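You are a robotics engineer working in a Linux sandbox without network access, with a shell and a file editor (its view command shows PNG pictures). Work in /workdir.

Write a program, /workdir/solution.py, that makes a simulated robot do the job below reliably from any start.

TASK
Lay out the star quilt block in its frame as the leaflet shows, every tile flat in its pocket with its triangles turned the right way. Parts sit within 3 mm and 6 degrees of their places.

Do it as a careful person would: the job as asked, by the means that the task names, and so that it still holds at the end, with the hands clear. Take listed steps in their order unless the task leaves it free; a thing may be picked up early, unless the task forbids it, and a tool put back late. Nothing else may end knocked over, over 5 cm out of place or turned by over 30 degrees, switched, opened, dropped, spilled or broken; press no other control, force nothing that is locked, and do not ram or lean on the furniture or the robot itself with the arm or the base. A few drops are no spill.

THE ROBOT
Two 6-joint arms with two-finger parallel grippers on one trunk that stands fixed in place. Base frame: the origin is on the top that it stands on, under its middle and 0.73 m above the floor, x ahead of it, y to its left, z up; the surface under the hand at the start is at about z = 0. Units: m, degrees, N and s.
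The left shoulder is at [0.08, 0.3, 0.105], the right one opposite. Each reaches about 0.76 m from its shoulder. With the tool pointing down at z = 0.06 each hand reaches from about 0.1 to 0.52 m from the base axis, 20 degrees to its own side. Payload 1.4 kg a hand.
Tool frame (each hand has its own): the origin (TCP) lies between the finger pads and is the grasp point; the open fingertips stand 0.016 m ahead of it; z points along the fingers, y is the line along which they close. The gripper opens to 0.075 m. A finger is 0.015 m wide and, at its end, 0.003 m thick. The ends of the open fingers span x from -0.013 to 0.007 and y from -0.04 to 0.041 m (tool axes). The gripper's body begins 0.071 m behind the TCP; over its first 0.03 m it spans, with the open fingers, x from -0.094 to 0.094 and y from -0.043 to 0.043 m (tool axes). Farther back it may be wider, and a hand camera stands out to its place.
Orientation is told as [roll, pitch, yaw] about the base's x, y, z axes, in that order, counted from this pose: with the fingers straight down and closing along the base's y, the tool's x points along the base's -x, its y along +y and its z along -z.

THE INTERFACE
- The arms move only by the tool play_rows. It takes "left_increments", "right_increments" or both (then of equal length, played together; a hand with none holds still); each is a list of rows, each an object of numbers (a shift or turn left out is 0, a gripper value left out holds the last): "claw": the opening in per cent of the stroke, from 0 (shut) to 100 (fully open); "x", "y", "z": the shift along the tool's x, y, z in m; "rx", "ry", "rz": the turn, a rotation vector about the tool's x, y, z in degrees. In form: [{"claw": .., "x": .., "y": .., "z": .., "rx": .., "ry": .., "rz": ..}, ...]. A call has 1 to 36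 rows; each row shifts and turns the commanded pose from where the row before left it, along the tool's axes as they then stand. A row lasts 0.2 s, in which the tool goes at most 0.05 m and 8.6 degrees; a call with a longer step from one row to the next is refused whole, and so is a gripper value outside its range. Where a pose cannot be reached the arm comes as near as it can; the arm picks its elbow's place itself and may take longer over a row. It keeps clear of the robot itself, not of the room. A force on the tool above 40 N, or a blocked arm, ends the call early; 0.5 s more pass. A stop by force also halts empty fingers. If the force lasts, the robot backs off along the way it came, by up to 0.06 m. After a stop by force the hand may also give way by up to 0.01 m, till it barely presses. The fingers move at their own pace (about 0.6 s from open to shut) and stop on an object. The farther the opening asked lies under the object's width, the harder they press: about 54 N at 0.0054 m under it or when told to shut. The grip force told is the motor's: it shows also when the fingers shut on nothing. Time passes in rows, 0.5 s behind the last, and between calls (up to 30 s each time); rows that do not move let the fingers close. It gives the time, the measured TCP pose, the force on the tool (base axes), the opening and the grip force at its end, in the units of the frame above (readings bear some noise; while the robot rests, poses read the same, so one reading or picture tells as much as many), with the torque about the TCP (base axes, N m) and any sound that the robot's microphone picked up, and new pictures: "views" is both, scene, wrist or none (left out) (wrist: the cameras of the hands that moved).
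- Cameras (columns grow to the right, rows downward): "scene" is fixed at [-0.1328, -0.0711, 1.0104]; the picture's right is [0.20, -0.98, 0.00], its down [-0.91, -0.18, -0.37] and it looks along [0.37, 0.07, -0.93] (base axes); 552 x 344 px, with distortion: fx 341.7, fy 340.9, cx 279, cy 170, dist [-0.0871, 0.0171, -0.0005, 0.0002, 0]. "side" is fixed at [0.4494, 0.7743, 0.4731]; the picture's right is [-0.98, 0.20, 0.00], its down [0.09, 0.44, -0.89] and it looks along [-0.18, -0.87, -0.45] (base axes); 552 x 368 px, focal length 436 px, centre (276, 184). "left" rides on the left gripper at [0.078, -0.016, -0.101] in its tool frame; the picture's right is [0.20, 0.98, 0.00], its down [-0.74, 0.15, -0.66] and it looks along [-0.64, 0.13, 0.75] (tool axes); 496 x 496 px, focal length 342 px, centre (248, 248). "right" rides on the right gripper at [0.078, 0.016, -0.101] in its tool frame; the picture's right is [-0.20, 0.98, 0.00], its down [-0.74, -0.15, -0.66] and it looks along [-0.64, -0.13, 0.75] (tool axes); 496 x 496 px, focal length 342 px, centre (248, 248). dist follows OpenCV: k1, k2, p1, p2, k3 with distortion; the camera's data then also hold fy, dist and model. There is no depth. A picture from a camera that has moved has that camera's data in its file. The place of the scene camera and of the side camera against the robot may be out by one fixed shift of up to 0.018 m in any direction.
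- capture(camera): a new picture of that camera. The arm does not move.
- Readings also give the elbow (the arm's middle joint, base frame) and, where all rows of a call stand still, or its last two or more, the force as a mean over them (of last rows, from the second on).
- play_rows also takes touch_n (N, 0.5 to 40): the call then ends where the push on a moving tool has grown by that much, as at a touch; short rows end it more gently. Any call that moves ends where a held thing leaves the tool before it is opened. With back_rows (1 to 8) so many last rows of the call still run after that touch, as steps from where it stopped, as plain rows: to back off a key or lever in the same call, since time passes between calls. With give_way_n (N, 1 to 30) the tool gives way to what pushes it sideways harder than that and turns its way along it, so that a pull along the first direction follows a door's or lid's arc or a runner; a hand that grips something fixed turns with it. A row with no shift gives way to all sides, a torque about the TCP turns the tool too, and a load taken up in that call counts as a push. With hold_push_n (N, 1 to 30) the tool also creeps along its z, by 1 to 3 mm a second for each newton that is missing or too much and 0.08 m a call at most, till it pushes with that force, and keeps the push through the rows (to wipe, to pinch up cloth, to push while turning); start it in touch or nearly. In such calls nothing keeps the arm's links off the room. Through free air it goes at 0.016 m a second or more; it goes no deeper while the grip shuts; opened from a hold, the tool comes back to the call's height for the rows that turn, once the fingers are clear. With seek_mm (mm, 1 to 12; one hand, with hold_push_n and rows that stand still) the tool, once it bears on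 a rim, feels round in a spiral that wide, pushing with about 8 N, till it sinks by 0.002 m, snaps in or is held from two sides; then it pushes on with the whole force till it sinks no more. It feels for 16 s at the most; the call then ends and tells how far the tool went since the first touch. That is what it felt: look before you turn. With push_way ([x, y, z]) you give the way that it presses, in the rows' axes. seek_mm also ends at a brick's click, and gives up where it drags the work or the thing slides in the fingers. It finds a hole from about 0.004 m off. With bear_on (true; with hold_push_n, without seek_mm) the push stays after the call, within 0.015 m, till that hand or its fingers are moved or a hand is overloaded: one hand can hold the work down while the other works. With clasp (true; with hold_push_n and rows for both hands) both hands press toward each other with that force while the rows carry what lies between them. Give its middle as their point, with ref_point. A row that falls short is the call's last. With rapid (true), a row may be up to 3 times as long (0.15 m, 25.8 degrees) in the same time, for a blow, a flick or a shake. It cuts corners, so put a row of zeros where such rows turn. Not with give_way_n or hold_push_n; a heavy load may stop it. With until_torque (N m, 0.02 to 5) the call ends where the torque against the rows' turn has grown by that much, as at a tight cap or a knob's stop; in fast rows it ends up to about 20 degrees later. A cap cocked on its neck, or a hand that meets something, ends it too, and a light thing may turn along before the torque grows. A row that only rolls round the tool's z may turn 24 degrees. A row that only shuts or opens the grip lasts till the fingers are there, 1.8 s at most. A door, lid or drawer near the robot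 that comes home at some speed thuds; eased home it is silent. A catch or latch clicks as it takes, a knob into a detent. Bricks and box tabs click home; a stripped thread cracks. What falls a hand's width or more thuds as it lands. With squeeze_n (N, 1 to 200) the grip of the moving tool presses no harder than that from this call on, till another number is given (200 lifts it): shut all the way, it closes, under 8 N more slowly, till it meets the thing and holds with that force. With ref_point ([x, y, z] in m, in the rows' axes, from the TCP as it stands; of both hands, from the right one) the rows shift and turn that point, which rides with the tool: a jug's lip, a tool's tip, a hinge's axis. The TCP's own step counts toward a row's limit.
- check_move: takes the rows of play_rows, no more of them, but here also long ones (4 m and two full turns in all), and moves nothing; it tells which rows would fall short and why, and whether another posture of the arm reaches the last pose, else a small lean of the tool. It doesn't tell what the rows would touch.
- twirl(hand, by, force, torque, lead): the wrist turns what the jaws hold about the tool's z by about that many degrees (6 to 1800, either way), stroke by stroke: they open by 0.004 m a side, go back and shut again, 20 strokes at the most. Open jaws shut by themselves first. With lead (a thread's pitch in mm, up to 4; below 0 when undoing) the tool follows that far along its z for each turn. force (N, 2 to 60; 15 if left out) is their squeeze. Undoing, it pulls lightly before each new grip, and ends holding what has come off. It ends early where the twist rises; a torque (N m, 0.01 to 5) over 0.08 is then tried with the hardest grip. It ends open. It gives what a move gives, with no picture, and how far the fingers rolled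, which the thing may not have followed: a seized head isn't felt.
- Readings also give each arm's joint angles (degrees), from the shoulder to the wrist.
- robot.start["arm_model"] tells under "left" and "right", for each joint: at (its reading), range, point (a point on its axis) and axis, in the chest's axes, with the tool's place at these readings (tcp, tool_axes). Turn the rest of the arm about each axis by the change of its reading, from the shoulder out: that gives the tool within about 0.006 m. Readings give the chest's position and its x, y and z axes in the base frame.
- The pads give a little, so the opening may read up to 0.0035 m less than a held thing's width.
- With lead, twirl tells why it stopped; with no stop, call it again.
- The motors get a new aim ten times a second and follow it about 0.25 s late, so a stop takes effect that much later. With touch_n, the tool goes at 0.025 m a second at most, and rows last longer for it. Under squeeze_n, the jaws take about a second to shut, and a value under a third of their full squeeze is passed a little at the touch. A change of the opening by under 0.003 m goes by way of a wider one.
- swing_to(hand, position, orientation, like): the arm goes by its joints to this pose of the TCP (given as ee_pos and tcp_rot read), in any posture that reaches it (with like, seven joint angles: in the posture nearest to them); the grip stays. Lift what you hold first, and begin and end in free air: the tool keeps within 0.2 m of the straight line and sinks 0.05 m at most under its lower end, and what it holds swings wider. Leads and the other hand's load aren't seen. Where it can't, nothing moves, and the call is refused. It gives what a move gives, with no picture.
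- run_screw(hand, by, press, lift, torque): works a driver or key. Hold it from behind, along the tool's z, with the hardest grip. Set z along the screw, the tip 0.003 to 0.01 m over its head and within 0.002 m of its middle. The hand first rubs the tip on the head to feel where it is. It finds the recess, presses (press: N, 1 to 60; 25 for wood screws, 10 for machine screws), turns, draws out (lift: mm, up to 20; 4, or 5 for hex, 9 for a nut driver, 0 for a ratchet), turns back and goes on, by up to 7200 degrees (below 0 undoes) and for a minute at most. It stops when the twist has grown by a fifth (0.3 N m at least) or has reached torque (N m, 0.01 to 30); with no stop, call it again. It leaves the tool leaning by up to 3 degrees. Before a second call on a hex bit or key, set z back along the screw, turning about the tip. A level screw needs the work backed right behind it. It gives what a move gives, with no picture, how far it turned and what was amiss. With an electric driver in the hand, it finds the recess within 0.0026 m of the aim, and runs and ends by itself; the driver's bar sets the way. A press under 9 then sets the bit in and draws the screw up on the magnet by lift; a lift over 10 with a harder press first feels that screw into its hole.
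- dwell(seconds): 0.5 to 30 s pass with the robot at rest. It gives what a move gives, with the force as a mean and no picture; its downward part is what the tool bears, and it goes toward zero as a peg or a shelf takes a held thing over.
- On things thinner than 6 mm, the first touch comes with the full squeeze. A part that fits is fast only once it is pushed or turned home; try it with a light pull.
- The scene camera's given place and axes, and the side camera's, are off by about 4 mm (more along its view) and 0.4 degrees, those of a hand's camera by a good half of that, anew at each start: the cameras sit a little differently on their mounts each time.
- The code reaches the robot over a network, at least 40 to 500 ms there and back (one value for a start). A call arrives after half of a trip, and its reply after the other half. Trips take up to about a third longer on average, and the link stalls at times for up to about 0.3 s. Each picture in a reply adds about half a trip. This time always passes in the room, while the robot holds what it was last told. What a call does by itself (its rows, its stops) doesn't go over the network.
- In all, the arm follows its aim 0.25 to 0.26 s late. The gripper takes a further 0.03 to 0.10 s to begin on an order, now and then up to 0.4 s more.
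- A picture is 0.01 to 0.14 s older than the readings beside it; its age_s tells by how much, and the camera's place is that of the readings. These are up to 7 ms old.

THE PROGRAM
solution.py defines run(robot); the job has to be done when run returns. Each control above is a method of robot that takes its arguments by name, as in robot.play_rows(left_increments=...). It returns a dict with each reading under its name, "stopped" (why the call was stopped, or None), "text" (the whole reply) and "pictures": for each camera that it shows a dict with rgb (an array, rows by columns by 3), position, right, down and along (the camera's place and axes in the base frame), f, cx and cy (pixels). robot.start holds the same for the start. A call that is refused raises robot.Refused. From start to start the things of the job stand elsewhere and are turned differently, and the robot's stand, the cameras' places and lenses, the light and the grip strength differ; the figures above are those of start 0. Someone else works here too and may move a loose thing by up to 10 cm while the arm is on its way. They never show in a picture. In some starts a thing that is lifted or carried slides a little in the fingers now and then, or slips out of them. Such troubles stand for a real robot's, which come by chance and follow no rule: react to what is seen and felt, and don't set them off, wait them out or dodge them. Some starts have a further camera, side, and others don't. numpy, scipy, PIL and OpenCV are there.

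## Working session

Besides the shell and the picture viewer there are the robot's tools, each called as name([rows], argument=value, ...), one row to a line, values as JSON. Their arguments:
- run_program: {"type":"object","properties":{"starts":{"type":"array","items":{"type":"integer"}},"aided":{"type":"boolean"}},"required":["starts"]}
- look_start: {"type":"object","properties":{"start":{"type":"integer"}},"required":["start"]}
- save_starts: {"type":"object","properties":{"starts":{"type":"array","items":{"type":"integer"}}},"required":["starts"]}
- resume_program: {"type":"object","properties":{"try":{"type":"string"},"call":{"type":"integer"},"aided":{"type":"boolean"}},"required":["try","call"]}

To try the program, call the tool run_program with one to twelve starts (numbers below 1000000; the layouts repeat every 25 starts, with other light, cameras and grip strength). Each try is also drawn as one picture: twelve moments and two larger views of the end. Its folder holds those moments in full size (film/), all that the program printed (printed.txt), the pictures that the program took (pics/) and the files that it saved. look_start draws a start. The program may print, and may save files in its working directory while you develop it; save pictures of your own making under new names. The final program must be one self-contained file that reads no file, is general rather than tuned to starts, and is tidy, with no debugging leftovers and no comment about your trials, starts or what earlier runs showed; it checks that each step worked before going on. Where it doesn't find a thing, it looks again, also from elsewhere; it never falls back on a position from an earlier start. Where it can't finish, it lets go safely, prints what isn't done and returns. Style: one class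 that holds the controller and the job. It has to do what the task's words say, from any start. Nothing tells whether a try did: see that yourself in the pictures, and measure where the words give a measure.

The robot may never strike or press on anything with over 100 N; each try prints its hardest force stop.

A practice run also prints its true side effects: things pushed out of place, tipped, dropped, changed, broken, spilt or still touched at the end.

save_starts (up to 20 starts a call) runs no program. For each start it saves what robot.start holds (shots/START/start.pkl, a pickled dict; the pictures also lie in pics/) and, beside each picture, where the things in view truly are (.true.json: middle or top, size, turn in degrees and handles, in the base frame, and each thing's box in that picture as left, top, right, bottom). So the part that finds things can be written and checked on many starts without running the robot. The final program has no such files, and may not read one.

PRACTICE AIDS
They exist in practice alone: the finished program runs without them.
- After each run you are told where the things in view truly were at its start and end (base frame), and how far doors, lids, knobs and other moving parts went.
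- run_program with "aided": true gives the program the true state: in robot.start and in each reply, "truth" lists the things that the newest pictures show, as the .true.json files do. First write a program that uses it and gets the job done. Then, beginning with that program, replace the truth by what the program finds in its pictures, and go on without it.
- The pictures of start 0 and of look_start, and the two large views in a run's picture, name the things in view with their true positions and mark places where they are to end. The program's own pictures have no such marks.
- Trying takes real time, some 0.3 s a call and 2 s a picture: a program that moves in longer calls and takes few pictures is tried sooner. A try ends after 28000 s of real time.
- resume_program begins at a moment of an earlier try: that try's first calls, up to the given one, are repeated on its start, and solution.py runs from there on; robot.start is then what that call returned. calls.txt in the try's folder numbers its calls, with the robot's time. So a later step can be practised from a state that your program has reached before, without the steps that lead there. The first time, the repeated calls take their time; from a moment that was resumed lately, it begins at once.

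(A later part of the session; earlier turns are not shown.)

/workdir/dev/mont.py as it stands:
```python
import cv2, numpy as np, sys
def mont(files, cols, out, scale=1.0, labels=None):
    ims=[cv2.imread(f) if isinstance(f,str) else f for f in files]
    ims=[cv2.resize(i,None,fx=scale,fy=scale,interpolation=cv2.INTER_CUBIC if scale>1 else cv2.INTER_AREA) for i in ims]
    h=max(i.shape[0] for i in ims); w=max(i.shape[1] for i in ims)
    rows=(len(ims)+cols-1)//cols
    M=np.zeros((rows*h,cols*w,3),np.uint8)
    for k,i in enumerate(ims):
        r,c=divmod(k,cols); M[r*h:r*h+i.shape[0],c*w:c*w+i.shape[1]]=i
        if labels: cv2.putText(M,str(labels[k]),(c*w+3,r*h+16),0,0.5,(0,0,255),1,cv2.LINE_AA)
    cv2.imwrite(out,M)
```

```bash
cd /workdir && cat src/4world.py src/5plan.py
```

```text
    # ------------------------------------------------------------------ what is where

    def new_pocket(self, row, column):
        colour, corner = PATTERN[row][column].split()
        return Record(colour=colour, row=row, column=column, trouble=np.zeros((2, 4, len(STYLES))),
                      seat=flat((1.5 - row) * PITCH, (1.5 - column) * PITCH, SEAT, QUARTERS[corner] * np.pi / 2))

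    def new_tile(self, colour, T):
        tile = Record(colour=colour, pose=T, rough=True, pocket=None, seat=None, misses=0, play=0.0, weight=0.0,
                      trouble=np.zeros((2, 4, len(STYLES))))
        self.tiles.append(tile)
        return tile

    def forget(self, tile):
        self.tiles = [other for other in self.tiles if other is not tile]

    def knows(self, tile):
        return any(other is tile for other in self.tiles)

    def frame(self):
        return flat(self.belief[-3], self.belief[-2], 0, self.belief[-1])

    def open_pockets(self, colour):
        return [pocket for pocket in self.pockets
                if pocket.colour == colour and not any(tile.pocket is pocket for tile in self.tiles)]

    def loose(self, colour=None):
        return [tile for tile in self.tiles if tile.pocket is None and colour in (None, tile.colour)]

    def lacking(self, colour):
        """How many tiles of this colour are neither placed nor known to lie somewhere."""
        held = [arm for arm in self.arms if arm.held and arm.held.colour == colour]
        return len(self.open_pockets(colour)) - len(self.loose(colour)) - len(held)

    def update_tile(self, view, tile, fit):
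        """Record a tile's measured pose, and whether that is its place in the block."""
        T = fit.pose
        if apart(tile.pose, T) > 0.015:
            tile.trouble[:] = 0
        tile.pose = flat(*T[:3, 3], yaw_of(T)) if tilt_of(T) < 3.5 * DEG else T
        tile.rough, tile.misses, tile.pocket = False, 0, None
        for pocket in self.open_pockets(tile.colour):
            off = inverse(self.frame() @ pocket.seat) @ T
            turn = wrap(yaw_of(off), np.pi / 2 if tile.colour == "green" else 2 * np.pi)
            if view.located and np.abs(off[:3, 3]).max() < 0.008 and abs(turn) < 5 * DEG and tilt_of(off) < 4 * DEG:
                self.test_seat(view, tile, pocket)

    def lies_at(self, view, colour, seat, boxes):
        """A tile's small offset from a seat, or None if it does not lie flat there. A picture tells
        distance poorly, so the fit is first slid along the line of sight to the seat's height."""
        snug = self.refine_tile(view, colour, seat, spread([0.4, 0.4, 0.15], [0.1, 0.1, 0.7]), boxes)
        free = self.refine_tile(view, colour, snug.pose, spread([2, 2, 3], 3), boxes)
        sight = free.pose[:3, 3] - view.eye[:3, 3]
        slide = (seat[2, 3] - free.pose[2, 3]) / sight[2]
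        off = inverse(seat) @ nudged(free.pose, np.r_[slide * sight, 0, 0, 0])
        flat_in = abs(slide) < 0.025 and tilt_of(off) < 3.3 * DEG and np.abs(off[:2, 3]).max() < 0.002
        if flat_in and snug.score > 0.5 and max(snug.share, free.share) > 0.68:
            off = inverse(seat) @ snug.pose
            return np.clip(np.r_[off[:2, 3], yaw_of(off)], -PLAY, PLAY)
        return None

    def test_seat(self, view, tile, pocket):
        """Count the tile as placed if it lies flat in this pocket, and average its play there."""
        seat = self.frame() @ pocket.seat
        play = self.lies_at(view, tile.colour, seat, self.boxes_near(seat, tile))
        if play is not None:
            weight = (0.15 / np.linalg.norm(seat[:3, 3] - view.eye[:3, 3])) ** 4
            tile.play = (tile.play * tile.weight + play * weight) / (tile.weight + weight)
            tile.weight = min(tile.weight + weight, 1.0)
            tile.pocket, tile.seat = pocket, pocket.seat @ flat(*tile.play[:2], 0, tile.play[2])
            tile.pose, tile.misses = self.frame() @ tile.seat, 0
        return play is not None

    def boxes_near(self, T, skip=None):
        """What may hide a part of a tile at this pose."""
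        return [(self.frame(), FRAME_BOX)] + [(tile.pose, HALF) for tile in self.tiles
                                              if tile is not skip and 0.02 < apart(tile.pose, T) < 0.1]

    def behind_leaflet(self, view, place):
        eye, place = carry(inverse(self.bench), np.array([view.eye[:3, 3], place]))
        before, after = (point[0] - LEAFLET_FOOT - LEAFLET_SLOPE * point[2] for point in (eye, place))
        return after > 0 > before and abs((eye + (place - eye) * before / (before - after))[1]) < LEAFLET_HALF + 0.005

    def patches(self, view, colour):
        """Places where this colour shows and no known tile accounts for it, the largest first."""
        mask = ((view.colours[colour] > 0.5) & (view.free > 0.5)).astype(np.uint8)
        near = view.eye[2, 3] < 0.6
        if near:
            mask = cv2.morphologyEx(mask, cv2.MORPH_OPEN, np.ones((5, 5), np.uint8))
        for _ in range(12):
            for tile in self.tiles:
                if tile.colour == colour:
                    self.blot(view, mask, tile.pose, 0.008 if tile.rough else 0.005)
            count, _, stats, centres = cv2.connectedComponentsWithStats(mask, connectivity=4)
            found = []
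            for index in range(1, count):
                place = self.ground(view, centres[index] + 0.5, 0.027)
                distance = np.linalg.norm(place - view.eye[:3, 3])
                area = stats[index, cv2.CC_STAT_AREA] * (distance / view.focus[0]) ** 2
                reach = min(np.hypot(*(place - arm.points[0])[:2]) for arm in self.arms)
                if (area > 2.2e-4 and reach < 0.56 and place[0] > 0.04 and (distance < 0.34 or not near)
                        and not self.behind_leaflet(view, place)):
                    found.append((area, tuple(place)))
            if not found:
                return
            place = max(found)[1]
            yield flat(place[0], place[1], 0.019, 0)
            self.blot(view, mask, flat(place[0], place[1], 0.019, 0), 0)

    def add_rough(self, colour, T):
        """Remember a likely tile, unless the place is taken or has proved empty."""
        taken = any(apart(tile.pose, T) < 0.035 for tile in self.tiles)
        if not taken and not any(dud == colour and apart(place, T) < 0.02 for dud, place in self.duds):
            self.new_tile(colour, T)

    def survey(self, picture):
        """Add the tiles that a picture from the scene camera shows."""
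        view = self.view_of(picture)
        view.eye = self.scene_fix @ view.eye
        for colour in COLOURS:
            for place in self.patches(view, colour):
                found = self.search_tile(view, colour, place, spread([9, 9, 0.1], [0.1, 0.1, 150]))
                if found.score > 0.4:
                    self.add_rough(colour, found.pose)

    def frame_marks(self, view, frame):
        """The visible edges of the bars and of the placed tiles' tops, in the frame's axes."""
        bars = self.bar_marks(view, frame)
        near = [tile for tile in self.tiles if apart(tile.pose, frame) < 0.2]
        marks = [bars[~self.shaded(view, carry(frame, bars[:, :3]), [(tile.pose, HALF) for tile in near])]]
        for index, tile in enumerate(near):
            if tile.pocket:
                own = self.tile_marks(view, tile.colour, tile.pose, count=6)
                own = own[own[:, 2] > HALF[2] - 1e-4]
                own[:, :9] = (own[:, :9].reshape(-1, 3) @ tile.seat[:3, :3].T).reshape(-1, 9)
                own[:, :3] += tile.seat[:3, 3]
                own[own[:, 13] >= 0, 13] += len(EDGES) * index
                marks.append(own)
        marks = np.vstack(marks)
        uv = self.project(view, carry(frame, marks[:, :3]))
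        return marks[(np.abs(uv - view.centre) < 2 * view.centre).all(1)]

    def match_frame(self, view, cov, pivot):
        """Fit the frame to a hand camera's picture. When unsure, try many starts and whole-pocket shifts."""
        frame = self.frame()
        marks = self.frame_marks(view, frame)

        def fit(first, reaches):
            return self.align(view, frame, cov, lambda T: marks, reaches, pivot, first)

        def merit(found):
            return found.support - 0.7 * found.lacking - found.strain

        if max(cov[0, 0], cov[1, 1]) < 0.003 ** 2:
            return max((fit(frame, (5, 3, 2, 2)), fit(frame, (12, 7, 4, 2, 2))), key=merit)
        starts = self.random.multivariate_normal(np.zeros(6), cov, 12) * np.linspace(0, 1, 12)[:, None]
        best = max((fit(nudged(frame, step, pivot), (22, 14, 8, 4, 2, 2)) for step in starts), key=merit)
        for _ in range(2):
            best = max((fit(best.pose @ flat(x, y, 0, 0), (8, 4, 2, 2))
                        for x in (0, -PITCH, PITCH) for y in (0, -PITCH, PITCH)), key=merit)
        return best

    def locate(self, arm, view):
        """Learn the hand's true pose and the frame's from a picture. False if the frame does not show."""
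        pivot = self.tool(arm)[:3, 3]
        slopes = np.zeros((6, len(self.belief)))
        slopes[:, arm.part] = -self.error_slopes(arm, arm.joints[None])[0]
        slopes[:2, -3:-1] = np.eye(2)
        slopes[:, -1] = *np.cross([0, 0, 1], pivot - self.frame()[:3, 3]), 0, 0, 1
        pushed = np.diag(np.r_[np.zeros(len(self.belief) - 3), FRAME_DOUBT ** 2])
        for doubt in (self.doubt, self.doubt + pushed):
            cov = slopes @ doubt @ slopes.T + spread(0.3, 0.05)
            fit = self.match_frame(view, cov, pivot)
            if fit.support + fit.lacking < (15 if cov[0, 0] + cov[1, 1] < 0.003 ** 2 else 40):
                return False
            if fit.share > 0.55 and fit.strain < 40:
                gain = doubt @ slopes.T @ np.linalg.inv(cov)
                self.belief = self.belief + gain @ fit.step
                self.doubt = doubt - gain @ (cov - fit.cov) @ gain.T
                view.eye = self.tool(arm) @ arm.mount
                for tile in self.tiles:
                    if tile.pocket:
                        tile.pose = self.frame() @ tile.seat
                return True
        return False

    def in_sight(self, view, tile):
        points = carry(tile.pose, np.vstack([CORNERS[:4], SPOTS]))
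        clear = sample(view.free, self.project(view, points)) > 0.99
        clear &= ~self.shaded(view, points, self.boxes_near(tile.pose, tile))
        near = np.linalg.norm(tile.pose[:3, 3] - view.eye[:3, 3]) < (0.23 if tile.pocket else 0.3)
        return near and clear[:4].sum() >= 3 and clear[4:].all() and (view.located or not tile.pocket)

    def recheck(self, view, tile):
        """Measure a known tile again; forget it if it is no longer there."""
        if tile.pocket and self.test_seat(view, tile, tile.pocket):
            return True
        boxes = self.boxes_near(tile.pose, tile)
        fit = None if tile.rough else self.refine_tile(view, tile.colour, tile.pose, spread([2, 2, 3], 4), boxes)
        if fit is None or fit.share < 0.8 or not fit.good:
            wide = self.fit_tile(view, tile.colour, tile.pose, spread([10, 10, 6], [7, 7, 150]), boxes)
            fit = wide if fit is None or wide.merit > fit.merit + 0.1 else fit
        if fit.good:
            self.update_tile(view, tile, fit)
        elif fit.score < 0.3 or tile.misses >= 2:
            self.forget(tile)
        else:
            tile.misses += 1
        return fit.good

    def refresh(self, view):
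        """Bring the list of tiles up to date with a hand camera's picture; gives those that were measured."""
        measured = [tile for tile in self.tiles if self.in_sight(view, tile) and self.recheck(view, tile)]
        for colour in COLOURS:
            for place in self.patches(view, colour):
                fit = self.fit_tile(view, colour, raised(place, 0.003), spread([12, 12, 9], [8, 8, 150]),
                                    self.boxes_near(place))
                if fit.good:
                    same = [tile for tile in self.loose(colour) if apart(tile.pose, fit.pose) < 0.03]
                    measured.append(same[0] if same else self.new_tile(colour, fit.pose))
                    self.update_tile(view, measured[-1], fit)
                elif self.lacking(colour) > 0 and fit.score > 0.3:
                    self.add_rough(colour, place)
        for tile in measured:
            for other in self.loose():
                if (np.linalg.norm(gap(tile.pose, other.pose)[:3] * [1, 1, 2.5]) < 0.035
                        and not any(other is seen for seen in measured)):
                    self.forget(other)
        return measured

    def fit_held(self, arm, view):
        """Measure how the tile sits between the fingers."""
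        held, tool = arm.held, self.tool(arm)
        axes, boxes = np.kron(np.eye(2), tool[:3, :3]), self.boxes_near(tool)
        last = tool @ held.grip
        centred = tool @ pose(held.grip[:3, :3], held.grip[:3, 3] * [1, 0, 1])
        view.jaws = tool
        fit = self.refine_tile(view, held.colour, centred, axes @ spread([2, 0.6, 2], [1, 3, 1]) @ axes.T, boxes, last)
        for cov in (spread([2.5, 0.7, 2.5], [1.5, 3, 2]), spread([8, 1, 6], [7, 15, 10])):
            if fit.share < 0.75:
                wide = self.fit_tile(view, held.colour, centred, axes @ cov @ axes.T, boxes)
                fit = wide if wide.merit > fit.merit + 0.05 else fit
        view.jaws, held.sure = None, fit.score > 0.35 and fit.share > 0.6
        if held.sure:
            held.grip = inverse(tool) @ fit.pose
        self.blot(view, view.free, tool @ held.grip, 0.0015)

    def look(self, arm):
        """Take a picture with a hand's camera and learn all that it shows."""
        picture = self.robot.capture(camera=arm.hand)["pictures"][arm.hand]
        if arm.looks < 6 and arm.opening > STROKE - 0.003:
            self.fit_mount(arm, picture)
        tool = self.tool(arm)
        view = self.view_of(picture, tool @ arm.mount)
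        if arm.held:
            self.fit_held(arm, view)
        self.mask_gripper(view, tool, arm.opening)
        view.located = self.locate(arm, view)
        arm.looks += view.located
        view.measured = self.refresh(view) if arm.looks and self.scene_fix is not None else []
        return view
    # ------------------------------------------------------------------ planning

    def new_grasps(self):
        """Tool poses in a tile's axes, by quarter turn and style."""
        return np.array([[flat(0, 0, 0.006 * abs(np.sin(lean * DEG)) + 0.001, (90 * quarter + skew) * DEG)
                          @ pose(DOWN) @ pose(spin([0, lean * DEG, 0]), (-aside, 0, 0)) @ pose(at=(0, 0, -FINGERTIP))
                          for lean, aside, skew, _ in STYLES] for quarter in range(4)])

    def grasps_at(self, T):
        """All grasps of a tile at this pose. The cramped styles take no account of its tilt."""
        return np.where(CRAMPED[:, None, None], flat(*T[:3, 3], yaw_of(T)), T) @ self.grasps

    def aloft(self, tools):
        return raised(tools, CARRY - tools[..., 2, 3] - FINGERTIP * tools[..., 2, 2])

    def hull(self, opening):
        half = np.vstack([FINGER_HULL + [0, opening / 2, 0], BODY_HULL])
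        return np.vstack([half, half * [1, -1, 1]])

    def room_around(self, arm, tools):
        """The hand's distance from the leaflet, the walls and the mast at each of these poses."""
        bearing = self.polar(arm, tools)[:, 1, None] + np.array([-25, 0, 25]) * DEG
        motor = carry(tools, WRIST[None] + [0, 0, -0.135]) + 0.095 * np.stack(
            [np.cos(bearing), np.sin(bearing), 0 * bearing], -1)
        points = np.concatenate([carry(tools, self.hull(STROKE)), motor], 1)
        room = np.linalg.norm(points[..., :2] - MAST, axis=-1) - 0.025
        if self.bench is not None:
            x, y, z = np.moveaxis(carry(inverse(self.bench), points), -1, 0)
            front = (LEAFLET_FOOT + LEAFLET_SLOPE * z - x) / np.hypot(1, LEAFLET_SLOPE)
            leaflet = np.max([front, np.abs(y) - LEAFLET_HALF, z - LEAFLET_TOP], 0)
            room = np.min([room, leaflet, BACK_WALL - x, y - SIDE_WALL], 0)
        return room.min(1)

    def finger_room(self, tools, opening, skip=None):
        """The hand's distance from the table, the board, the frame and the other tiles."""
        points = carry(tools, self.hull(opening))
        boxes = [(self.bench, BOARD_BOX), (self.frame(), FRAME_BOX)]
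        boxes += [(tile.pose, HALF + 0.002 * tile.rough) for tile in self.tiles
                  if tile is not skip and apart(tools, tile.pose).min() < 0.16]
        return np.min([points[..., 2]] + [above_box(carry(inverse(T), points), half) for T, half in boxes], 0).min(1)

    def reach_costs(self, arm, tools):
        """How awkward it is for an arm to take these poses and to lift from them."""
        costs = np.full(len(tools), NEVER)
        polar = self.polar(arm, tools)
        likely = (polar[:, 0] < 0.58) & (np.abs(polar[:, 3]) < 130 * DEG)
        if likely.any():
            both = np.concatenate([tools[likely], self.aloft(tools[likely])])
            joints = self.solve(arm, both)[1].reshape(2, -1).min(0)
            room = self.room_around(arm, both).reshape(2, -1).min(0)
            costs[likely] = (1.5 * ramp(-joints, -10 * DEG, -2 * DEG) + ramp(-room, -0.03, -0.01)
                             + 2 * ramp(-polar[likely, 0], -0.2, -0.12) + NEVER * ((joints < 2 * DEG) | (room < 0.006)))
        return costs

    def crowding(self, tools, skip=None):
        """The cost of what stands near the fingers at these poses."""
        tight, wide = (self.finger_room(tools, opening, skip) for opening in (0.049, 0.057))
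        return ramp(-wide, -0.002, 0.002) + 12 * ramp(-tight, -0.0005, 0.004) + NEVER * (tight < -0.008)

    def grasp_costs(self, places, skips):
        """Costs by arm, place, quarter turn and style of holding a tile at these poses."""
        tools = np.array([self.grasps_at(T).reshape(-1, 4, 4) for T in places])
        crowding = np.array([self.crowding(some, skip) for some, skip in zip(tools, skips)])
        costs = np.array([self.reach_costs(arm, tools.reshape(-1, 4, 4)) for arm in self.arms]) + crowding.ravel()
        return costs.reshape(2, len(places), 4, len(STYLES)) + np.array(STYLES)[:, 3]

    def blockers(self, T, skip=None, room=0.046):
        return [tile for tile in self.loose() if tile is not skip and apart(tile.pose, T) < room]

    def spots(self):
        """Free, flat places where a tile can be put down to be gripped anew."""
        spots = [flat(x, side * y, BOARD_BOX[2] + HALF[2], 0)
                 for x in (-0.08, -0.04, 0, 0.04, 0.08) for y in (0.165, 0.205, 0.245, 0.285) for side in (1, -1)]
        spots += [flat(-0.17, y, HALF[2], 0) for y in np.arange(-0.28, 0.29, 0.04)]
        spots = [self.bench @ spot for spot in spots]
        return [spot for spot in spots if not self.blockers(spot, room=0.066)
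                and above_box(carry(inverse(self.frame()), spot[:3, 3]), FRAME_BOX) > 0.04]

    def legs(self, first, second, turns):
        """The cheapest single carry between two sets of places, for each of these quarter turns on the way:
        its cost and its (arm, quarter, style), by first place, second place and turn."""
        both = np.stack([first[:, :, None] + np.roll(second, -turn, 2)[:, None] for turn in turns], 3)
        both = np.moveaxis(both, 0, 3)
        flat_costs = both.reshape(both.shape[:3] + (-1,))
        return flat_costs.min(3), np.stack(np.unravel_index(flat_costs.argmin(3), both.shape[3:]), -1)

    def pick_costs(self, tiles):
        costs = self.grasp_costs([tile.pose for tile in tiles], tiles)
        costs += np.stack([tile.trouble + 0.3 * tile.rough + tile.misses for tile in tiles], 1)
        return costs + 0.2 * np.array([arm.parked for arm in self.arms])[:, None, None, None]

    def new_move(self, tile, choice, place, turn, pocket=None):
        arm, quarter, style = choice
        return Record(tile=tile, arm=self.arms[arm], choice=tuple(choice), grasp=(quarter, style), pocket=pocket,
                      turn=turn, place=place @ flat(0, 0, 0, turn * np.pi / 2))

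    def clear_away(self, tile):
        """A move that takes a tile to any free spot."""
        spots = self.spots()
        cost, choice = self.legs(self.pick_costs([tile]), self.grasp_costs(spots, [None] * len(spots)), range(4))
        _, spot, turn = np.unravel_index(cost.argmin(), cost.shape)
        return self.new_move(tile, choice[0, spot, turn], spots[spot], turn) if cost.min() < NEVER else None

    def choose(self, colour):
        """The next carry: share the tiles out among the pockets, and begin with the easiest."""
        tiles, pockets = self.loose(colour), self.open_pockets(colour)
        seats = [self.frame() @ pocket.seat for pocket in pockets]
        for seat in seats:
            for tile in self.blockers(seat):
                if tile.colour != colour and tile.trouble.min() < NEVER:
                    return self.clear_away(tile)
        if not tiles:
            return None
        picking = self.pick_costs(tiles)
        placing = self.grasp_costs(seats, [next(iter(self.blockers(seat)), None) for seat in seats])
        placing += np.stack([pocket.trouble for pocket in pockets], 1) + NEVER * CRAMPED
        turns = range(4) if colour == "green" else [0]
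        direct, direct_choice = self.legs(picking, placing, turns)
        direct += NEVER * np.array([[bool(self.blockers(seat, tile)) for seat in seats] for tile in tiles])[..., None]
        costs, spots = direct.min(2), self.spots()
        pairs = linear_sum_assignment(costs)
        if costs[pairs].max() > REGRIP and spots:
            resting = self.grasp_costs(spots, [None] * len(spots))
            out, out_choice = self.legs(picking, resting, range(4))
            onward = np.stack([self.legs(np.roll(resting, -turn, 2), placing, turns)[0].min(2) for turn in range(4)], 1)
            detours = out[..., None] + onward + REGRIP
            costs = np.minimum(costs, detours.min((1, 2)))
            pairs = linear_sum_assignment(costs)
        urgent = np.array([apart(tiles[index].pose, self.frame()) < 0.13 for index in pairs[0]])
        tile, pocket = np.transpose(pairs)[np.argmin(costs[pairs] - 20 * urgent)]
        if costs[tile, pocket] >= NEVER:
            return None
        if costs[tile, pocket] == direct[tile, pocket].min():
            turn = direct[tile, pocket].argmin()
            return self.new_move(tiles[tile], direct_choice[tile, pocket, turn], pockets[pocket].seat, turn,
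                                 pockets[pocket])
        spot, turn = np.unravel_index(detours[tile, :, :, pocket].argmin(), detours.shape[1:3])
        return self.new_move(tiles[tile], out_choice[tile, spot, turn], spots[spot], turn)

    def vantages(self, arm, points, rolls):
        """Poses from which the hand's camera sees these points, the best first."""
        bearing = np.arctan2(*(points.mean(0) - arm.points[0])[1::-1])
        tools = np.array([self.from_polar(arm, [radius, bearing + aside * DEG, height, roll * DEG, 0, 0])
                          for radius in np.arange(0.22, 0.49, 0.04) for aside in range(-24, 25, 8)
                          for height in (0.085, 0.115) for roll in rolls])
        local = np.array([carry(inverse(T), points) for T in tools])
        near = ramp(-np.linalg.norm(local - arm.mount[:3, 3], axis=-1), -0.4, -0.25)
        seen = (sample(arm.window.free, self.project(arm.window, local)) * near).mean(1)
        seen *= (self.solve(arm, tools)[1] > 6 * DEG) & (self.room_around(arm, tools) > 0.03)
        return [tools[index] for index in np.argsort(-seen)[:4] if seen[index] > 0.1]
```

```bash
cd /workdir && cat src/3see.py; cat dev/tail.py; cat dev/drift.py; cat dev/build.sh; ls runs
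```

```text
    # ------------------------------------------------------------------ pictures

    def view_of(self, picture, eye=None):
        """A picture with its camera model and the colour maps that the fits use."""
        if eye is None:
            axes = np.transpose([picture["right"], picture["down"], picture["along"]])
            eye = pose(Rotation.from_matrix(axes).as_matrix(), picture["position"])
        rgb = cv2.GaussianBlur(picture["rgb"].astype(np.float32), (0, 0), 0.7)
        log = np.log(rgb + 8)
        red, blue = log[..., 0] - log[..., 1], log[..., 2] - log[..., 1]
        colours = {"gold": ramp(-blue - 0.5 * np.abs(red), 0.53, 0.73) * ramp(red, -0.05, 0.05),
                   "green": ramp(np.minimum(-red, -blue), 0.16, 0.30),
                   "blue": ramp((blue - red) / 2, 0.15, 0.30)}
        free = np.zeros(rgb.shape[:2], np.float32)
        free[2:BODY_ROW, 2:-2], free[-2:] = 1, 0
        return Record(rgb=rgb, light=log.max(2), pale=log[..., 2], colours=colours, free=free, eye=eye, jaws=None,
                      focus=np.array([picture["f"], picture.get("fy", picture["f"])]),
                      centre=np.array([picture["cx"], picture["cy"]]),
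                      dist=np.array(picture.get("dist", np.zeros(5)), float))

    def project(self, view, points):
        local = (points - view.eye[:3, 3]) @ view.eye[:3, :3]
        xy = local[..., :2] / np.maximum(local[..., 2:], 1e-3)
        if view.dist.any():
            k1, k2, p1, p2, k3 = view.dist
            x, y = xy[..., 0], xy[..., 1]
            r = np.minimum(x * x + y * y, 1.5)
            xy = xy * (1 + r * (k1 + r * (k2 + r * k3)))[..., None] + np.stack(
                [2 * p1 * x * y + p2 * (r + 2 * x * x), p1 * (r + 2 * y * y) + 2 * p2 * x * y], -1)
        return xy * view.focus + view.centre

    def ground(self, view, uv, height):
        """Where the ray through a pixel meets the level plane at this height."""
        matrix = np.array([[view.focus[0], 0, view.centre[0]], [0, view.focus[1], view.centre[1]], [0, 0, 1]])
        xy = cv2.undistortPoints(np.array([[uv]], float), matrix, view.dist)[0, 0]
        ray = view.eye[:3, :3] @ np.r_[xy, 1]
        return view.eye[:3, 3] + ray * (height - view.eye[2, 3]) / min(ray[2], -0.05)

    def from_above(self, view, image, centre, size, step, height):
        """The image as seen from straight above; rows run along x, columns along y."""
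        x, y = (c + np.arange(-round(s / step), round(s / step) + 1) * step for c, s in zip(centre, size))
        points = np.stack(np.broadcast_arrays(x[:, None], y[None, :], height), -1)
        return sample(image, self.project(view, points)), x, y

    def mask_gripper(self, view, tool, opening):
        hidden = np.zeros(view.free.shape, np.uint8)
        for side in (1, -1):
            outline = (np.vstack([FINGER, FINGER_ROOT]) + [0, opening / 2, 0]) * [1, side, 1]
            cv2.fillPoly(hidden, [self.project(view, carry(tool, outline)).round().astype(np.int32)], 1)
        view.free = view.free * (1 - cv2.dilate(hidden, np.ones((7, 7), np.uint8)))

    def blot(self, view, image, T, margin):
        """Clear from an image the outline of a tile, grown by a margin."""
        corners = carry(T, CORNERS + margin * np.sign(CORNERS))
        if ((corners - view.eye[:3, 3]) @ view.eye[:3, 2]).min() > 0.02:
            cv2.fillConvexPoly(image, cv2.convexHull(self.project(view, corners).round().astype(np.int32)), 0)

    def shaded(self, view, points, boxes):
        """Which points lie behind one of these boxes (pose, half size), as the camera sees them."""
        hit = np.zeros(len(points), bool)
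        for box, half in boxes:
            back = inverse(box)
            eye = carry(back, view.eye[:3, 3])
            way = carry(back, points) - eye
            way[np.abs(way) < 1e-9] = 1e-9
            low, high = (-half - 0.001 - eye) / way, (half + 0.001 - eye) / way
            enter, leave = np.minimum(low, high).max(1), np.maximum(low, high).min(1)
            hit |= (enter < leave) & (enter < 0.985) & (leave > 0)
        return hit

    # ------------------------------------------------------------------ edge fitting

    def marks(self, points, along, outward, tint, weight=1.0, group=-1, lenience=0.0):
        """Rows of edge marks: place, direction, side, the colour step towards that side, weight, a group
        whose colour step is taken from the picture (-1: as given), and how much any other near edge counts."""
        parts = [np.broadcast_to(part, (len(points), 3)) for part in (points, along, outward, tint)]
        return np.column_stack(parts + [np.broadcast_to(part, len(points)) for part in (weight, group, lenience)])

    def seek_edges(self, view, T, marks, reach):
        """For each mark: the pixel of the nearest matching edge, its normal and its weight."""
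        points = carry(T, marks[:, :3])
        uv = self.project(view, points)
        along = self.project(view, points + 1e-4 * marks[:, 3:6] @ T[:3, :3].T) - uv
        outward = self.project(view, points + 1e-4 * marks[:, 6:9] @ T[:3, :3].T) - uv
        along /= np.linalg.norm(along, axis=1, keepdims=True) + 1e-12
        normal = along[:, ::-1] * [-1, 1]
        normal *= np.where((normal * outward).sum(1) < 0, -1, 1)[:, None]
        steps = np.arange(-reach - 1, reach + 1.1, 0.5)
        line = uv[:, None] + steps[:, None] * normal[:, None]
        profile = sum(sample(view.rgb, line + shift * along[:, None]) for shift in (-1.5, 0, 1.5)) / 3
        clear = sample(view.free, line) > 0.99
        tint = marks[:, 9:12].copy()
        rise = profile[:, steps >= 1.5][:, :4].mean(1) - profile[:, steps <= -1.5][:, -4:].mean(1)
        for group in np.unique(marks[marks[:, 13] >= 0, 13]):
            members = marks[:, 13] == group
            if (members & clear.all(1)).any():
                tint[members] = np.median(rise[members & clear.all(1)], axis=0)
        tint /= np.linalg.norm(tint, axis=1, keepdims=True) + 1e-9
        change = (profile[:, 2:] - profile[:, :-2]) * (clear[:, 2:] & clear[:, :-2])[..., None]
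        slope = (change * tint[:, None]).sum(2)
        if reach <= 2:
            slope = np.maximum(slope, marks[:, 14:] * np.linalg.norm(change, axis=2))
        steps = steps[1:-1]
        rows = np.arange(len(marks))
        peak = 1 + (slope * (1 - 0.35 * (steps / (reach + 1)) ** 2))[:, 1:-1].argmax(1)
        before, top, after = (slope[rows, peak + k] for k in (-1, 0, 1))
        offset = steps[peak] + 0.25 * np.clip((after - before) / (2 * top - before - after + 1e-6), -2, 2)
        contrast = top / (profile[rows, peak + 1].mean(1) + 20)
        seen = clear[:, np.abs(np.r_[-99, steps, 99]) <= 1.5].all(1)
        weight = marks[:, 12] * ramp(contrast, 0.02, 0.08) * seen * (top >= np.maximum(before, after))
        return uv + offset[:, None] * normal, normal, weight, marks[:, 12] * seen

    def align(self, view, prior, cov, marks_at, reaches, pivot=None, first=None):
        """Fit a pose to the picture's edges. The prior has this covariance about the pivot."""
        pivot = prior[:3, 3] if pivot is None else pivot
        step = np.zeros(6) if first is None else gap(pose(at=pivot), first @ inverse(prior) @ pose(at=pivot))
        trust = total = np.linalg.inv(cov)
        support = seen = 0.0
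        for reach in reaches:
            T = nudged(prior, step, pivot)
            marks = marks_at(T)
            if len(marks) < 6:
                break
            target, normal, weight, visible = self.seek_edges(view, T, marks, reach)
            for scale in np.array([0.8, 0.5, 0.35, 0.35]) * reach:
                points = carry(nudged(prior, step, pivot), marks[:, :3])
                uv = self.project(view, points)
                miss = ((uv - target) * normal).sum(1)
                pull = np.stack([((self.project(view, points + 1e-5 * axis) - uv) * normal).sum(1) * 1e5
                                 for axis in np.eye(3)], 1)
                slope = np.hstack([pull, np.cross(points - pivot - step[:3], pull)])
                share = weight / (1 + (miss / scale) ** 2) ** 2 / max(0.5 * reach - 0.5, 0.5) ** 2
                total = slope.T @ (slope * share[:, None]) + trust
                step = step - np.linalg.solve(total, slope.T @ (share * miss) + trust @ step)
            support, seen = (weight * (np.abs(miss) < 1.3)).sum(), visible.sum()
        return Record(pose=nudged(prior, step, pivot), step=step, cov=np.linalg.inv(total),
                      support=support, share=support / max(seen, 1e-6), lacking=seen - support,
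                      strain=step @ trust @ step)

    def finger_marks(self, opening):
        marks = []
        for side in (1, -1):
            outline = (FINGER + [0, opening / 2, 0]) * [1, side, 1]
            outward = np.array([[0, 1, 0], [0, 1, 0], [0, 0, 1], [0, -1, 0.3], [0, -1, 0]]) * [1, side, 1]
            for a, b, count, out in zip(outline, outline[1:], (8, 10, 2, 4, 12), outward):
                points = np.linspace(a, b, count + 2)[1:-1]
                marks.append(self.marks(points, (b - a) / np.linalg.norm(b - a), out, (1, 1, 1)))
        return np.vstack(marks)

    def fit_mount(self, arm, picture):
        """Find where the camera sits on the hand from the fingers' outline; keep the best finding."""
        view, marks = self.view_of(picture, arm.bracket), self.finger_marks(arm.opening)
        fit = self.align(view, np.eye(4), spread(2.5, 0.2), lambda T: marks, (12, 8, 5, 3, 2, 2),
                         pivot=arm.bracket[:3, 3])
        if fit.support > arm.mount_support:
            arm.mount, arm.mount_support = inverse(fit.pose) @ arm.bracket, fit.support
            view.eye = arm.mount
            self.mask_gripper(view, np.eye(4), arm.opening)
            arm.window = view

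    # ------------------------------------------------------------------ tiles

    def face_labels(self, colour, eye, least):
        """What each face shows to cameras at these places (tile axes); thin faces count as unseen."""
        way = eye[..., None, :] - FACE_NORMALS * HALF
        facing = (way * FACE_NORMALS).sum(-1) / np.linalg.norm(way, axis=-1)
        labels = np.array([PRINT, PRINT if colour == "green" else CREAM] + [FLANK] * 5)
        return np.where(facing * 2 * HALF[2] > least, labels, OUTSIDE)

    def tile_scores(self, view, colour, turns, places, blur):
        """How well tiles at these poses match the picture, judged `blur` metres either side of each edge."""
        maps = np.dstack([view.colours[colour], view.light, view.pale, view.free])
        uv = self.project(view, np.einsum("mij,kj->mki", turns, np.vstack([CORNERS, SPOTS])) + places[:, None])
        eye = np.einsum("mji,mj->mi", turns, view.eye[:3, 3] - places)
        labels = self.face_labels(colour, eye, 0.7 * blur)
        left, right = labels[:, EDGES[:, 2], None], labels[:, EDGES[:, 3], None]
        start, way = uv[:, EDGES[:, 0]], uv[:, EDGES[:, 1]] - uv[:, EDGES[:, 0]]
        length = np.linalg.norm(way, axis=-1, keepdims=True) + 1e-6
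        width = np.maximum(blur * view.focus[0] / np.linalg.norm(eye, axis=1), 1.0)
        across = (way[..., ::-1] * [1, -1] / length * width[:, None, None])[:, :, None]
        line = start[:, :, None] + np.linspace(0.14, 0.86, 5)[:, None] * way[:, :, None]
        across = across * np.where(left > right, 1, -1)[..., None]
        inner, outer = np.maximum(left, right), np.minimum(left, right)
        a, b = sample(maps, line + across), sample(maps, line - across)
        dye, shade = a[..., 0] - b[..., 0], a[..., 1] - b[..., 1]
        own = np.where(inner == PRINT, a[..., 0], 1 - a[..., 0])
        score = np.select([outer == FLANK, inner == PRINT, inner == CREAM],
                          [own * ramp(shade, 0, 0.3), dye, own * ramp(np.abs(a[..., 2] - b[..., 2]), -0.03, 0.25)],
                          np.maximum(dye, ramp(-shade, 0, 0.3)))
        weight = length * (left != right) * np.array([0, 0.4, 0.7, 1])[inner]
        seen = a[..., 3] * b[..., 3]
        total = 5 * weight.sum((1, 2)) + 1e-6
        edges = (weight * (seen * score + (1 - seen) * 0.45)).sum((1, 2)) / total
        spots = sample(maps, uv[:, 8:])
        inside = spots[..., 0].copy()
        if colour != "green":
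            inside[:, 4:] = 1 - np.maximum(inside[:, 4:], ramp(
                spots[:, :4, 1].mean(1, keepdims=True) - spots[:, 4:, 1], 0.0, 0.25))
        inside = (spots[..., 3] * inside + (1 - spots[..., 3]) * 0.7).mean(1)
        return 0.7 * edges + 0.3 * (2 * inside - 1), (weight * seen).sum((1, 2)) / total

    def search_tile(self, view, colour, prior, cov, count=500, rounds=7):
        """An annealed random search for a tile's pose around a prior."""
        root, trust = np.linalg.cholesky(cov), np.linalg.inv(cov)
        pixel = np.linalg.norm(prior[:3, 3] - view.eye[:3, 3]) / view.focus[0]
        wide = min(np.sqrt(max(cov[0, 0], cov[1, 1])) * 0.5, 0.005)
        steps = self.random.standard_normal((3 * count, 6)) @ root.T
        steps[0] = 0
        for blur in np.geomspace(max(wide, 1.5 * pixel), max(0.0009, pixel), rounds):
            turns = spin(steps[:, 3:] * [1, 1, 0]) @ spin(steps[:, 3:] * [0, 0, 1]) @ prior[:3, :3]
            scores, seen = self.tile_scores(view, colour, turns, prior[:3, 3] + steps[:, :3], blur)
            best = np.argsort(0.004 * ((steps @ trust) * steps).sum(1) - scores)[:count // 16]
            top = best[0]
            found = Record(pose=pose(turns[top], prior[:3, 3] + steps[top, :3]), score=scores[top], seen=seen[top])
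            limit = np.minimum(np.sqrt(np.diag(cov)) * 0.5, 0.45 * blur * np.array([1, 1, 1, 50, 50, 40]))
            noise = self.random.standard_normal((count, 6)) * limit
            sight = prior[:3, 3] - view.eye[:3, 3]
            noise[:, :3] += noise[:, 2:3] * np.r_[sight[:2] / min(sight[2], -0.05), 0]
            noise[:len(best)] = 0
            steps = steps[np.resize(best, count)] + noise
        return found

    def tile_marks(self, view, colour, T, others=(), count=14):
        labels = self.face_labels(colour, carry(inverse(T), view.eye[:3, 3]), 0.0006)
        marks = [np.zeros((0, 15))]
        for index, (a, b, left, right) in enumerate(EDGES):
            inner, outer = sorted((labels[left], labels[right]), reverse=True)
            if inner == outer:
                continue
            points = np.linspace(CORNERS[a], CORNERS[b], (count // 2 if index >= 9 else count) + 2)[1:-1]
            along = (CORNERS[b] - CORNERS[a]) / np.linalg.norm(CORNERS[b] - CORNERS[a])
            outward = np.cross(along, FACE_NORMALS[left] if labels[left] == inner else -FACE_NORMALS[right])
            known = outer == FLANK or (inner, outer) == (PRINT, OUTSIDE)
            marks.append(self.marks(points, along, outward, FADE[colour] if inner == PRINT else (-1, -1, -1),
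                                    0.3 if inner == FLANK else 0.7, -1 if known else index, 0.7))
        marks = np.vstack(marks)
        if view.jaws is not None:
            into = inverse(view.jaws) @ T
            points, outward = carry(into, marks[:, :3]), marks[:, 6:9] @ into[1, :3]
            pressed = (np.abs(outward) > 0.9) & (points[:, 0] < FINGER[:, 0].max()) & (marks[:, 2] > 0.009)
            marks[pressed, :3] -= PAD_GIVE * marks[pressed, 6:9]
        return marks[~self.shaded(view, carry(T, marks[:, :3]), others)]

    def fit_tile(self, view, colour, prior, cov, others=()):
        """A tile's pose in a hand camera's picture, with a score from 0 to 1."""
        found = self.search_tile(view, colour, prior, cov)
        centre = nudged(prior, np.r_[0, 0, 0, 0, 0, yaw_of(found.pose @ inverse(prior))])
        return self.refine_tile(view, colour, centre, cov, others, found.pose)

    def refine_tile(self, view, colour, prior, cov, others=(), first=None):
        fit = self.align(view, prior, cov, lambda T: self.tile_marks(view, colour, T, others),
                         (4, 3, 2, 2), first=first)
        pixel = np.linalg.norm(fit.pose[:3, 3] - view.eye[:3, 3]) / view.focus[0]
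        scores, seen = self.tile_scores(view, colour, fit.pose[None, :3, :3], fit.pose[None, :3, 3],
                                        max(0.0012, 2 * pixel))
        fit.score, fit.seen = scores[0], seen[0]
        fit.merit = fit.score + fit.share
        fit.good = fit.score > 0.55 and fit.share > 0.6 and fit.merit > 1.25 and fit.seen > 0.65
        return fit

    # ------------------------------------------------------------------ frame

    def bar_marks(self, view, T):
        """The edges of the white bars that the camera can see."""
        eye = carry(inverse(T), view.eye[:3, 3])
        run = np.add.outer(np.arange(4) - 1.5, np.linspace(-0.36, 0.36, 6)).ravel() * PITCH
        marks = []
        for axis in (0, 1):
            across, along = np.eye(3)[axis], np.eye(3)[1 - axis]
            for side in (1, -1):
                for middle in (-PITCH, 0, PITCH):
                    half, height = max(BAR, key=lambda c: (side * (middle - eye[axis]) + c[0]) / (eye[2] - c[1]))
                    points = np.outer(run, along) + (middle + side * half) * across + [0, 0, height]
                    marks.append(self.marks(points, along, side * across, (-0.3, -0.5, -1)))
        return np.vstack(marks)

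    def find_frame(self, view):
        """The frame's pose in a picture from the scene camera, with a score from 0 to 1."""
        step = 0.003
        image, x, y = self.from_above(view, view.pale, (0.3, 0), (0.27, 0.54), step, BAR[0][1])
        image = np.clip(image - cv2.GaussianBlur(image, (0, 0), 5), -0.25, 0.25)
        grid = np.stack(np.meshgrid(*[np.arange(-38, 39) * step] * 2, [0], indexing="ij"), -1)[:, :, 0]
        best = Record(score=-1)
        for yaw in np.arange(-42, 45, 3) * DEG:
            local = np.abs(grid @ spin([0, 0, yaw]))[..., :2]
            off = np.minimum(local, np.abs(local - PITCH)).min(-1)
            template = np.exp(-(off / 0.005) ** 2) * (local.max(-1) < 2 * PITCH)
            scores = cv2.matchTemplate(image, template.astype(np.float32), cv2.TM_CCOEFF_NORMED)
            row, column = np.unravel_index(scores.argmax(), scores.shape)
            if scores[row, column] > best.score:
                best = Record(score=scores[row, column], pose=flat(x[row + 38], y[column + 38], 0, yaw))
        best.pose = self.align(view, best.pose, spread([3, 3, 0.01], [0.01, 0.01, 2]),
                               lambda T: self.bar_marks(view, T), (2, 2, 2)).pose
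        return best




# ---- dev tail
import pickle, time, traceback
LOG = []
NOTES = []
def say(*a):
    NOTES.append('%d ' % len(LOG) + ' '.join(str(x) for x in a))
def mm(v): return np.round(np.asarray(v) * 1000, 1)
def twist(v): return np.round(np.asarray(v) * np.r_[[1000] * 3, [1 / DEG] * 3], 1)
def brief(T): return '(%.1f %.1f %.1f y%.1f t%.1f)' % (*(T[:3, 3] * 1000), yaw_of(T) / DEG, tilt_of(T) / DEG)

class Logged:
    def __init__(s, robot):
        s.r = robot; s.start = robot.start; s.Refused = robot.Refused; LOG.append(('start', {}, robot.start))
    def __getattr__(s, name):
        def call(**k):
            o = getattr(s.r, name)(**k)
            c = dict(o); c['pictures'] = {n: dict(p, rgb=cv2.imencode('.png', p['rgb'])[1]) for n, p in o.get('pictures', {}).items()}
            LOG.append((name, k, c))
            if o.get('stopped'): say('STOPPED', o['stopped'])
            if name == 'play_rows' and 'out of reach' in o['text']: say('SHORT', [l for l in o['text'].split('\n') if 'out of reach' in l])
            return o
        return call

class Dev(QuiltBlock):
    LIMIT = 10 ** 9
    def choose(s, colour):
        t = time.process_time(); m = super().choose(colour)
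        if m: say('PLAN', colour, m.arm.hand, brief(m.tile.pose), 'rough' * m.tile.rough, 'grasp', m.grasp[0], STYLES[m.grasp[1]][:3], '->', (m.pocket.row, m.pocket.column) if m.pocket else brief(m.place), 'cpu %.1f' % (time.process_time() - t))
        else: say('PLAN', colour, None, len(s.loose(colour)))
        return m
    def carry_out(s, m):
        s.count = getattr(s, 'count', 0) + 1
        if s.count > s.LIMIT: raise s.robot.Refused('limit')
        super().carry_out(m)
    def match_frame(s, view, cov, pivot):
        f = super().match_frame(view, cov, pivot); s.ff = f; return f
    def look(s, arm):
        t = time.process_time(); v = super().look(arm); f = s.ff
        say('  look', arm.hand, 'loc' if v.located else 'NOLOC', 'sup %.0f/%.2f strain %.0f' % (f.support, f.share, f.strain), twist(f.step), 'meas', len(v.measured), 'tiles', len(s.tiles),
            ('held %s %s' % (arm.held.sure, brief(inverse(s.frame()) @ s.tool(arm) @ arm.held.grip))) if arm.held else '', 'cpu %.1f' % (time.process_time() - t))
        return v
    def settle(s, arm, goal, **k):
        n = len(LOG); r = super().settle(arm, goal, **k); say('    settle', r, len(LOG) - n, twist(gap(s.tool(arm), goal))); return r
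    def lower(s, arm, goal):
        n = len(LOG); super().lower(arm, goal); say('    lower', len(LOG) - n, twist(gap(s.tool(arm), goal)), 'press', mm(gap(arm.aim, arm.read)[:3]), LOG[-1][2].get(arm.hand + '_ft_force'))
    def pick(s, m):
        r = super().pick(m); say(' pick', r, 'width', m.arm.opening); return r
    def insert(s, m):
        r = super().insert(m); say(' insert', r); return r
    def let_go(s, arm):
        t = super().let_go(arm); say(' let go', brief(inverse(s.frame()) @ t.pose), 'seated' if t.pocket else 'loose', 'known' if s.knows(t) else 'UNKNOWN'); return t
    def take_bearings(s):
        r = super().take_bearings(); say('FRAME', brief(s.bench), 'fix', mm(s.scene_fix[:3, 3]), [len(s.loose(c)) for c in COLOURS]); return r

def run(robot):
    try:
        Dev(Logged(robot)).run()
    except Exception:
        say(traceback.format_exc()); print(traceback.format_exc()[-700:])
    finally:
        pickle.dump(LOG, open('log.pkl', 'wb')); open('notes.txt', 'w').write('\n'.join(NOTES) + '\n')
from replay import *
def seated(tr): return np.array([t['centre'][:2] for t in tr if abs(t['centre'][2]-0.029)<0.0006 and t['tilt']<2]).reshape(-1,2)*1000
for run in sys.argv[1:]:
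    L=load(run); notes={}
    for l in open(rundir(run)+'/notes.txt'):
        if l[0].isdigit(): notes.setdefault(int(l.split()[0]),[]).append(l.strip())
    prev=None; tot=np.zeros(2); last=0; print('==',run)
    for i,(n,k,o) in enumerate(L):
        if n!='capture': continue
        S=seated(o['truth'])
        if prev is not None and len(S) and len(prev):
            d=S[:,None]-prev[None]; m=np.linalg.norm(d,axis=2)<6
            if m.sum():
                mv=d[m].mean(0); tot+=mv
                if np.abs(d[m]).mean(0).max()>0.45 and m.sum()>1:
                    txt=[x for j in range(last+2,i+2) for x in notes.get(j,[]) if 'lower' in x or 'let go' in x]
                    print(i+1,m.sum(),mv,'tot',tot,'|',' '.join(txt)[:130])
        prev=S; last=i
#!/bin/bash
cd /workdir; cat src/[1-6]*.py > solution.py
if [ "$1" = dev ]; then cat dev/tail.py >> solution.py; [ -n "$2" ] && echo "Dev.LIMIT = $2" >> solution.py; fi
python -m py_compile solution.py && wc -l solution.py
003_start13
004_start13
005_start0
005_start1
005_start15
005_start2
005_start23
005_start3
006_start13
007_start13
008_start13
009_start13
010_start0
010_start1
010_start15
010_start3
011_start27
011_start29
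011_start30
011_start31
011_start32
011_start33
011_start34
011_start42
011_start45
011_start47
011_start48
011_start49
```

```bash
cd /workdir/dev && python drift.py 011_start45 011_start32 011_start33 2>&1 | cut -c1-230; cat replay.py | head -60
```

```text
== 011_start45
564 14 [0.93 0.  ] tot [0.55 0.61] | 564  let go (-78.0 79.5 29.0 y0.2 t0.0) seated known
590 15 [0.   0.33] tot [0.55 0.95] | 590  let go (78.8 -79.1 29.0 y0.0 t0.0) seated known
== 011_start32
258 8 [1.12 0.5 ] tot [0.79 0.25] | 258  let go (-25.6 78.1 29.0 y-179.7 t0.0) seated known
281 9 [-0.11 -1.  ] tot [ 0.68 -0.75] | 281  let go (-78.0 25.8 29.0 y-0.2 t0.0) seated known
367 12 [0.  0.5] tot [ 0.9  -0.05] | 367  let go (78.4 -25.6 29.0 y-179.7 t0.0) seated known
416 14 [0.07 0.79] tot [0.97 0.89] | 416  let go (78.8 -79.4 29.0 y0.1 t0.0) seated known
== 011_start33
109 3 [ 0.   -0.67] tot [ 0.   -0.67] | 109  let go (-26.8 26.7 29.0 y-0.5 t0.0) seated known
141 3 [-0.67  0.  ] tot [-0.67 -0.67] | 141  let go (26.3 -26.6 29.0 y-179.9 t0.0) seated known
423 12 [0.5 0. ] tot [-0.47 -0.71] | 423  let go (-79.0 79.3 29.0 y-0.1 t0.0) seated known
"""replay(run, hook): replays the run's own solution.py on its log. hook(job, arm, view, index, reply) after each look."""
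import sys,glob,pickle,numpy as np,cv2; sys.path.insert(0,'/workdir/dev')
from mont import mont
np.set_printoptions(suppress=True,linewidth=170,precision=2)
def rundir(run): return (glob.glob(f'/workdir/runs/{run}') or sorted(glob.glob(f'/workdir/runs/{run}*'))[-1:])[0]
def load(run): return pickle.load(open(rundir(run)+'/log.pkl','rb'))
def unpack(o): return dict(o,pictures={n:dict(p,rgb=cv2.imdecode(p['rgb'],1) if p['rgb'].ndim<3 else p['rgb']) for n,p in o.get('pictures',{}).items()})
class Done(BaseException): pass
class Fake:
    class Refused(Exception): pass
    def __init__(s,L,stop): s.L=L; s.i=0; s.start=L[0][2]; s.stop=stop
    def __getattr__(s,name):
        def call(**k):
            if s.i+1>=min(len(s.L),s.stop+1): raise Done()
            s.i+=1; assert s.L[s.i][0]==name,(s.i,name,s.L[s.i][0]); return unpack(s.L[s.i][2])
        return call
def replay(run,hook=None,stop=10**9,patch=None):
    G={}; exec(open(rundir(run)+'/solution.py').read(),G); L=load(run); r=Fake(L,stop)
    class H(G['Dev']):
        def look(s,arm):
            v=super().look(arm)
            if hook: hook(s,arm,v,r.i,L[r.i][2],G)
            return v
    if patch: patch(H,G)
    j=H(G['Logged'](r))
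    try: j.run()
    except Done: pass
    return j,G
def draw(j,G,v,arm=None):
    im=np.ascontiguousarray(v.rgb[...,::-1].astype(np.uint8))
    def box(T,col):
        P=G['carry'](T,G['CORNERS'])
        if ((P-v.eye[:3,3])@v.eye[:3,2]).min()<0.02: return
        uv=j.project(v,P)
        for a,b in G['EDGES'][[0,1,2,3,4,9],:2]: cv2.line(im,tuple((uv[a]*16-8).round().astype(int)),tuple((uv[b]*16-8).round().astype(int)),col,1,cv2.LINE_AA,4)
    for t in j.tiles: box(t.pose,(255,0,255) if t.rough else (0,255,0) if t.pocket else (0,0,255))
    if arm and arm.held: box(j.tool(arm)@arm.held.grip,(255,255,0))
    mk=j.frame_marks(v,j.frame())
    for u in j.project(v,G['carry'](j.frame(),mk[:,:3])): cv2.circle(im,tuple((u*16-8).round().astype(int)),12,(255,0,0),-1,cv2.LINE_AA,4)
    return im
def show(run,calls,cols=3,scale=1.0):
    ims=[];lab=[]
    def hook(j,arm,v,i,o,G):
        if i+1 in calls: ims.append(draw(j,G,v,arm)); lab.append(i+1)
    j,G=replay(run,hook,max(calls)); mont(ims,cols,'/workdir/view/a.png',scale,lab); return j,G
if __name__=='__main__': show(sys.argv[1],[int(a) for a in sys.argv[2:]])
```

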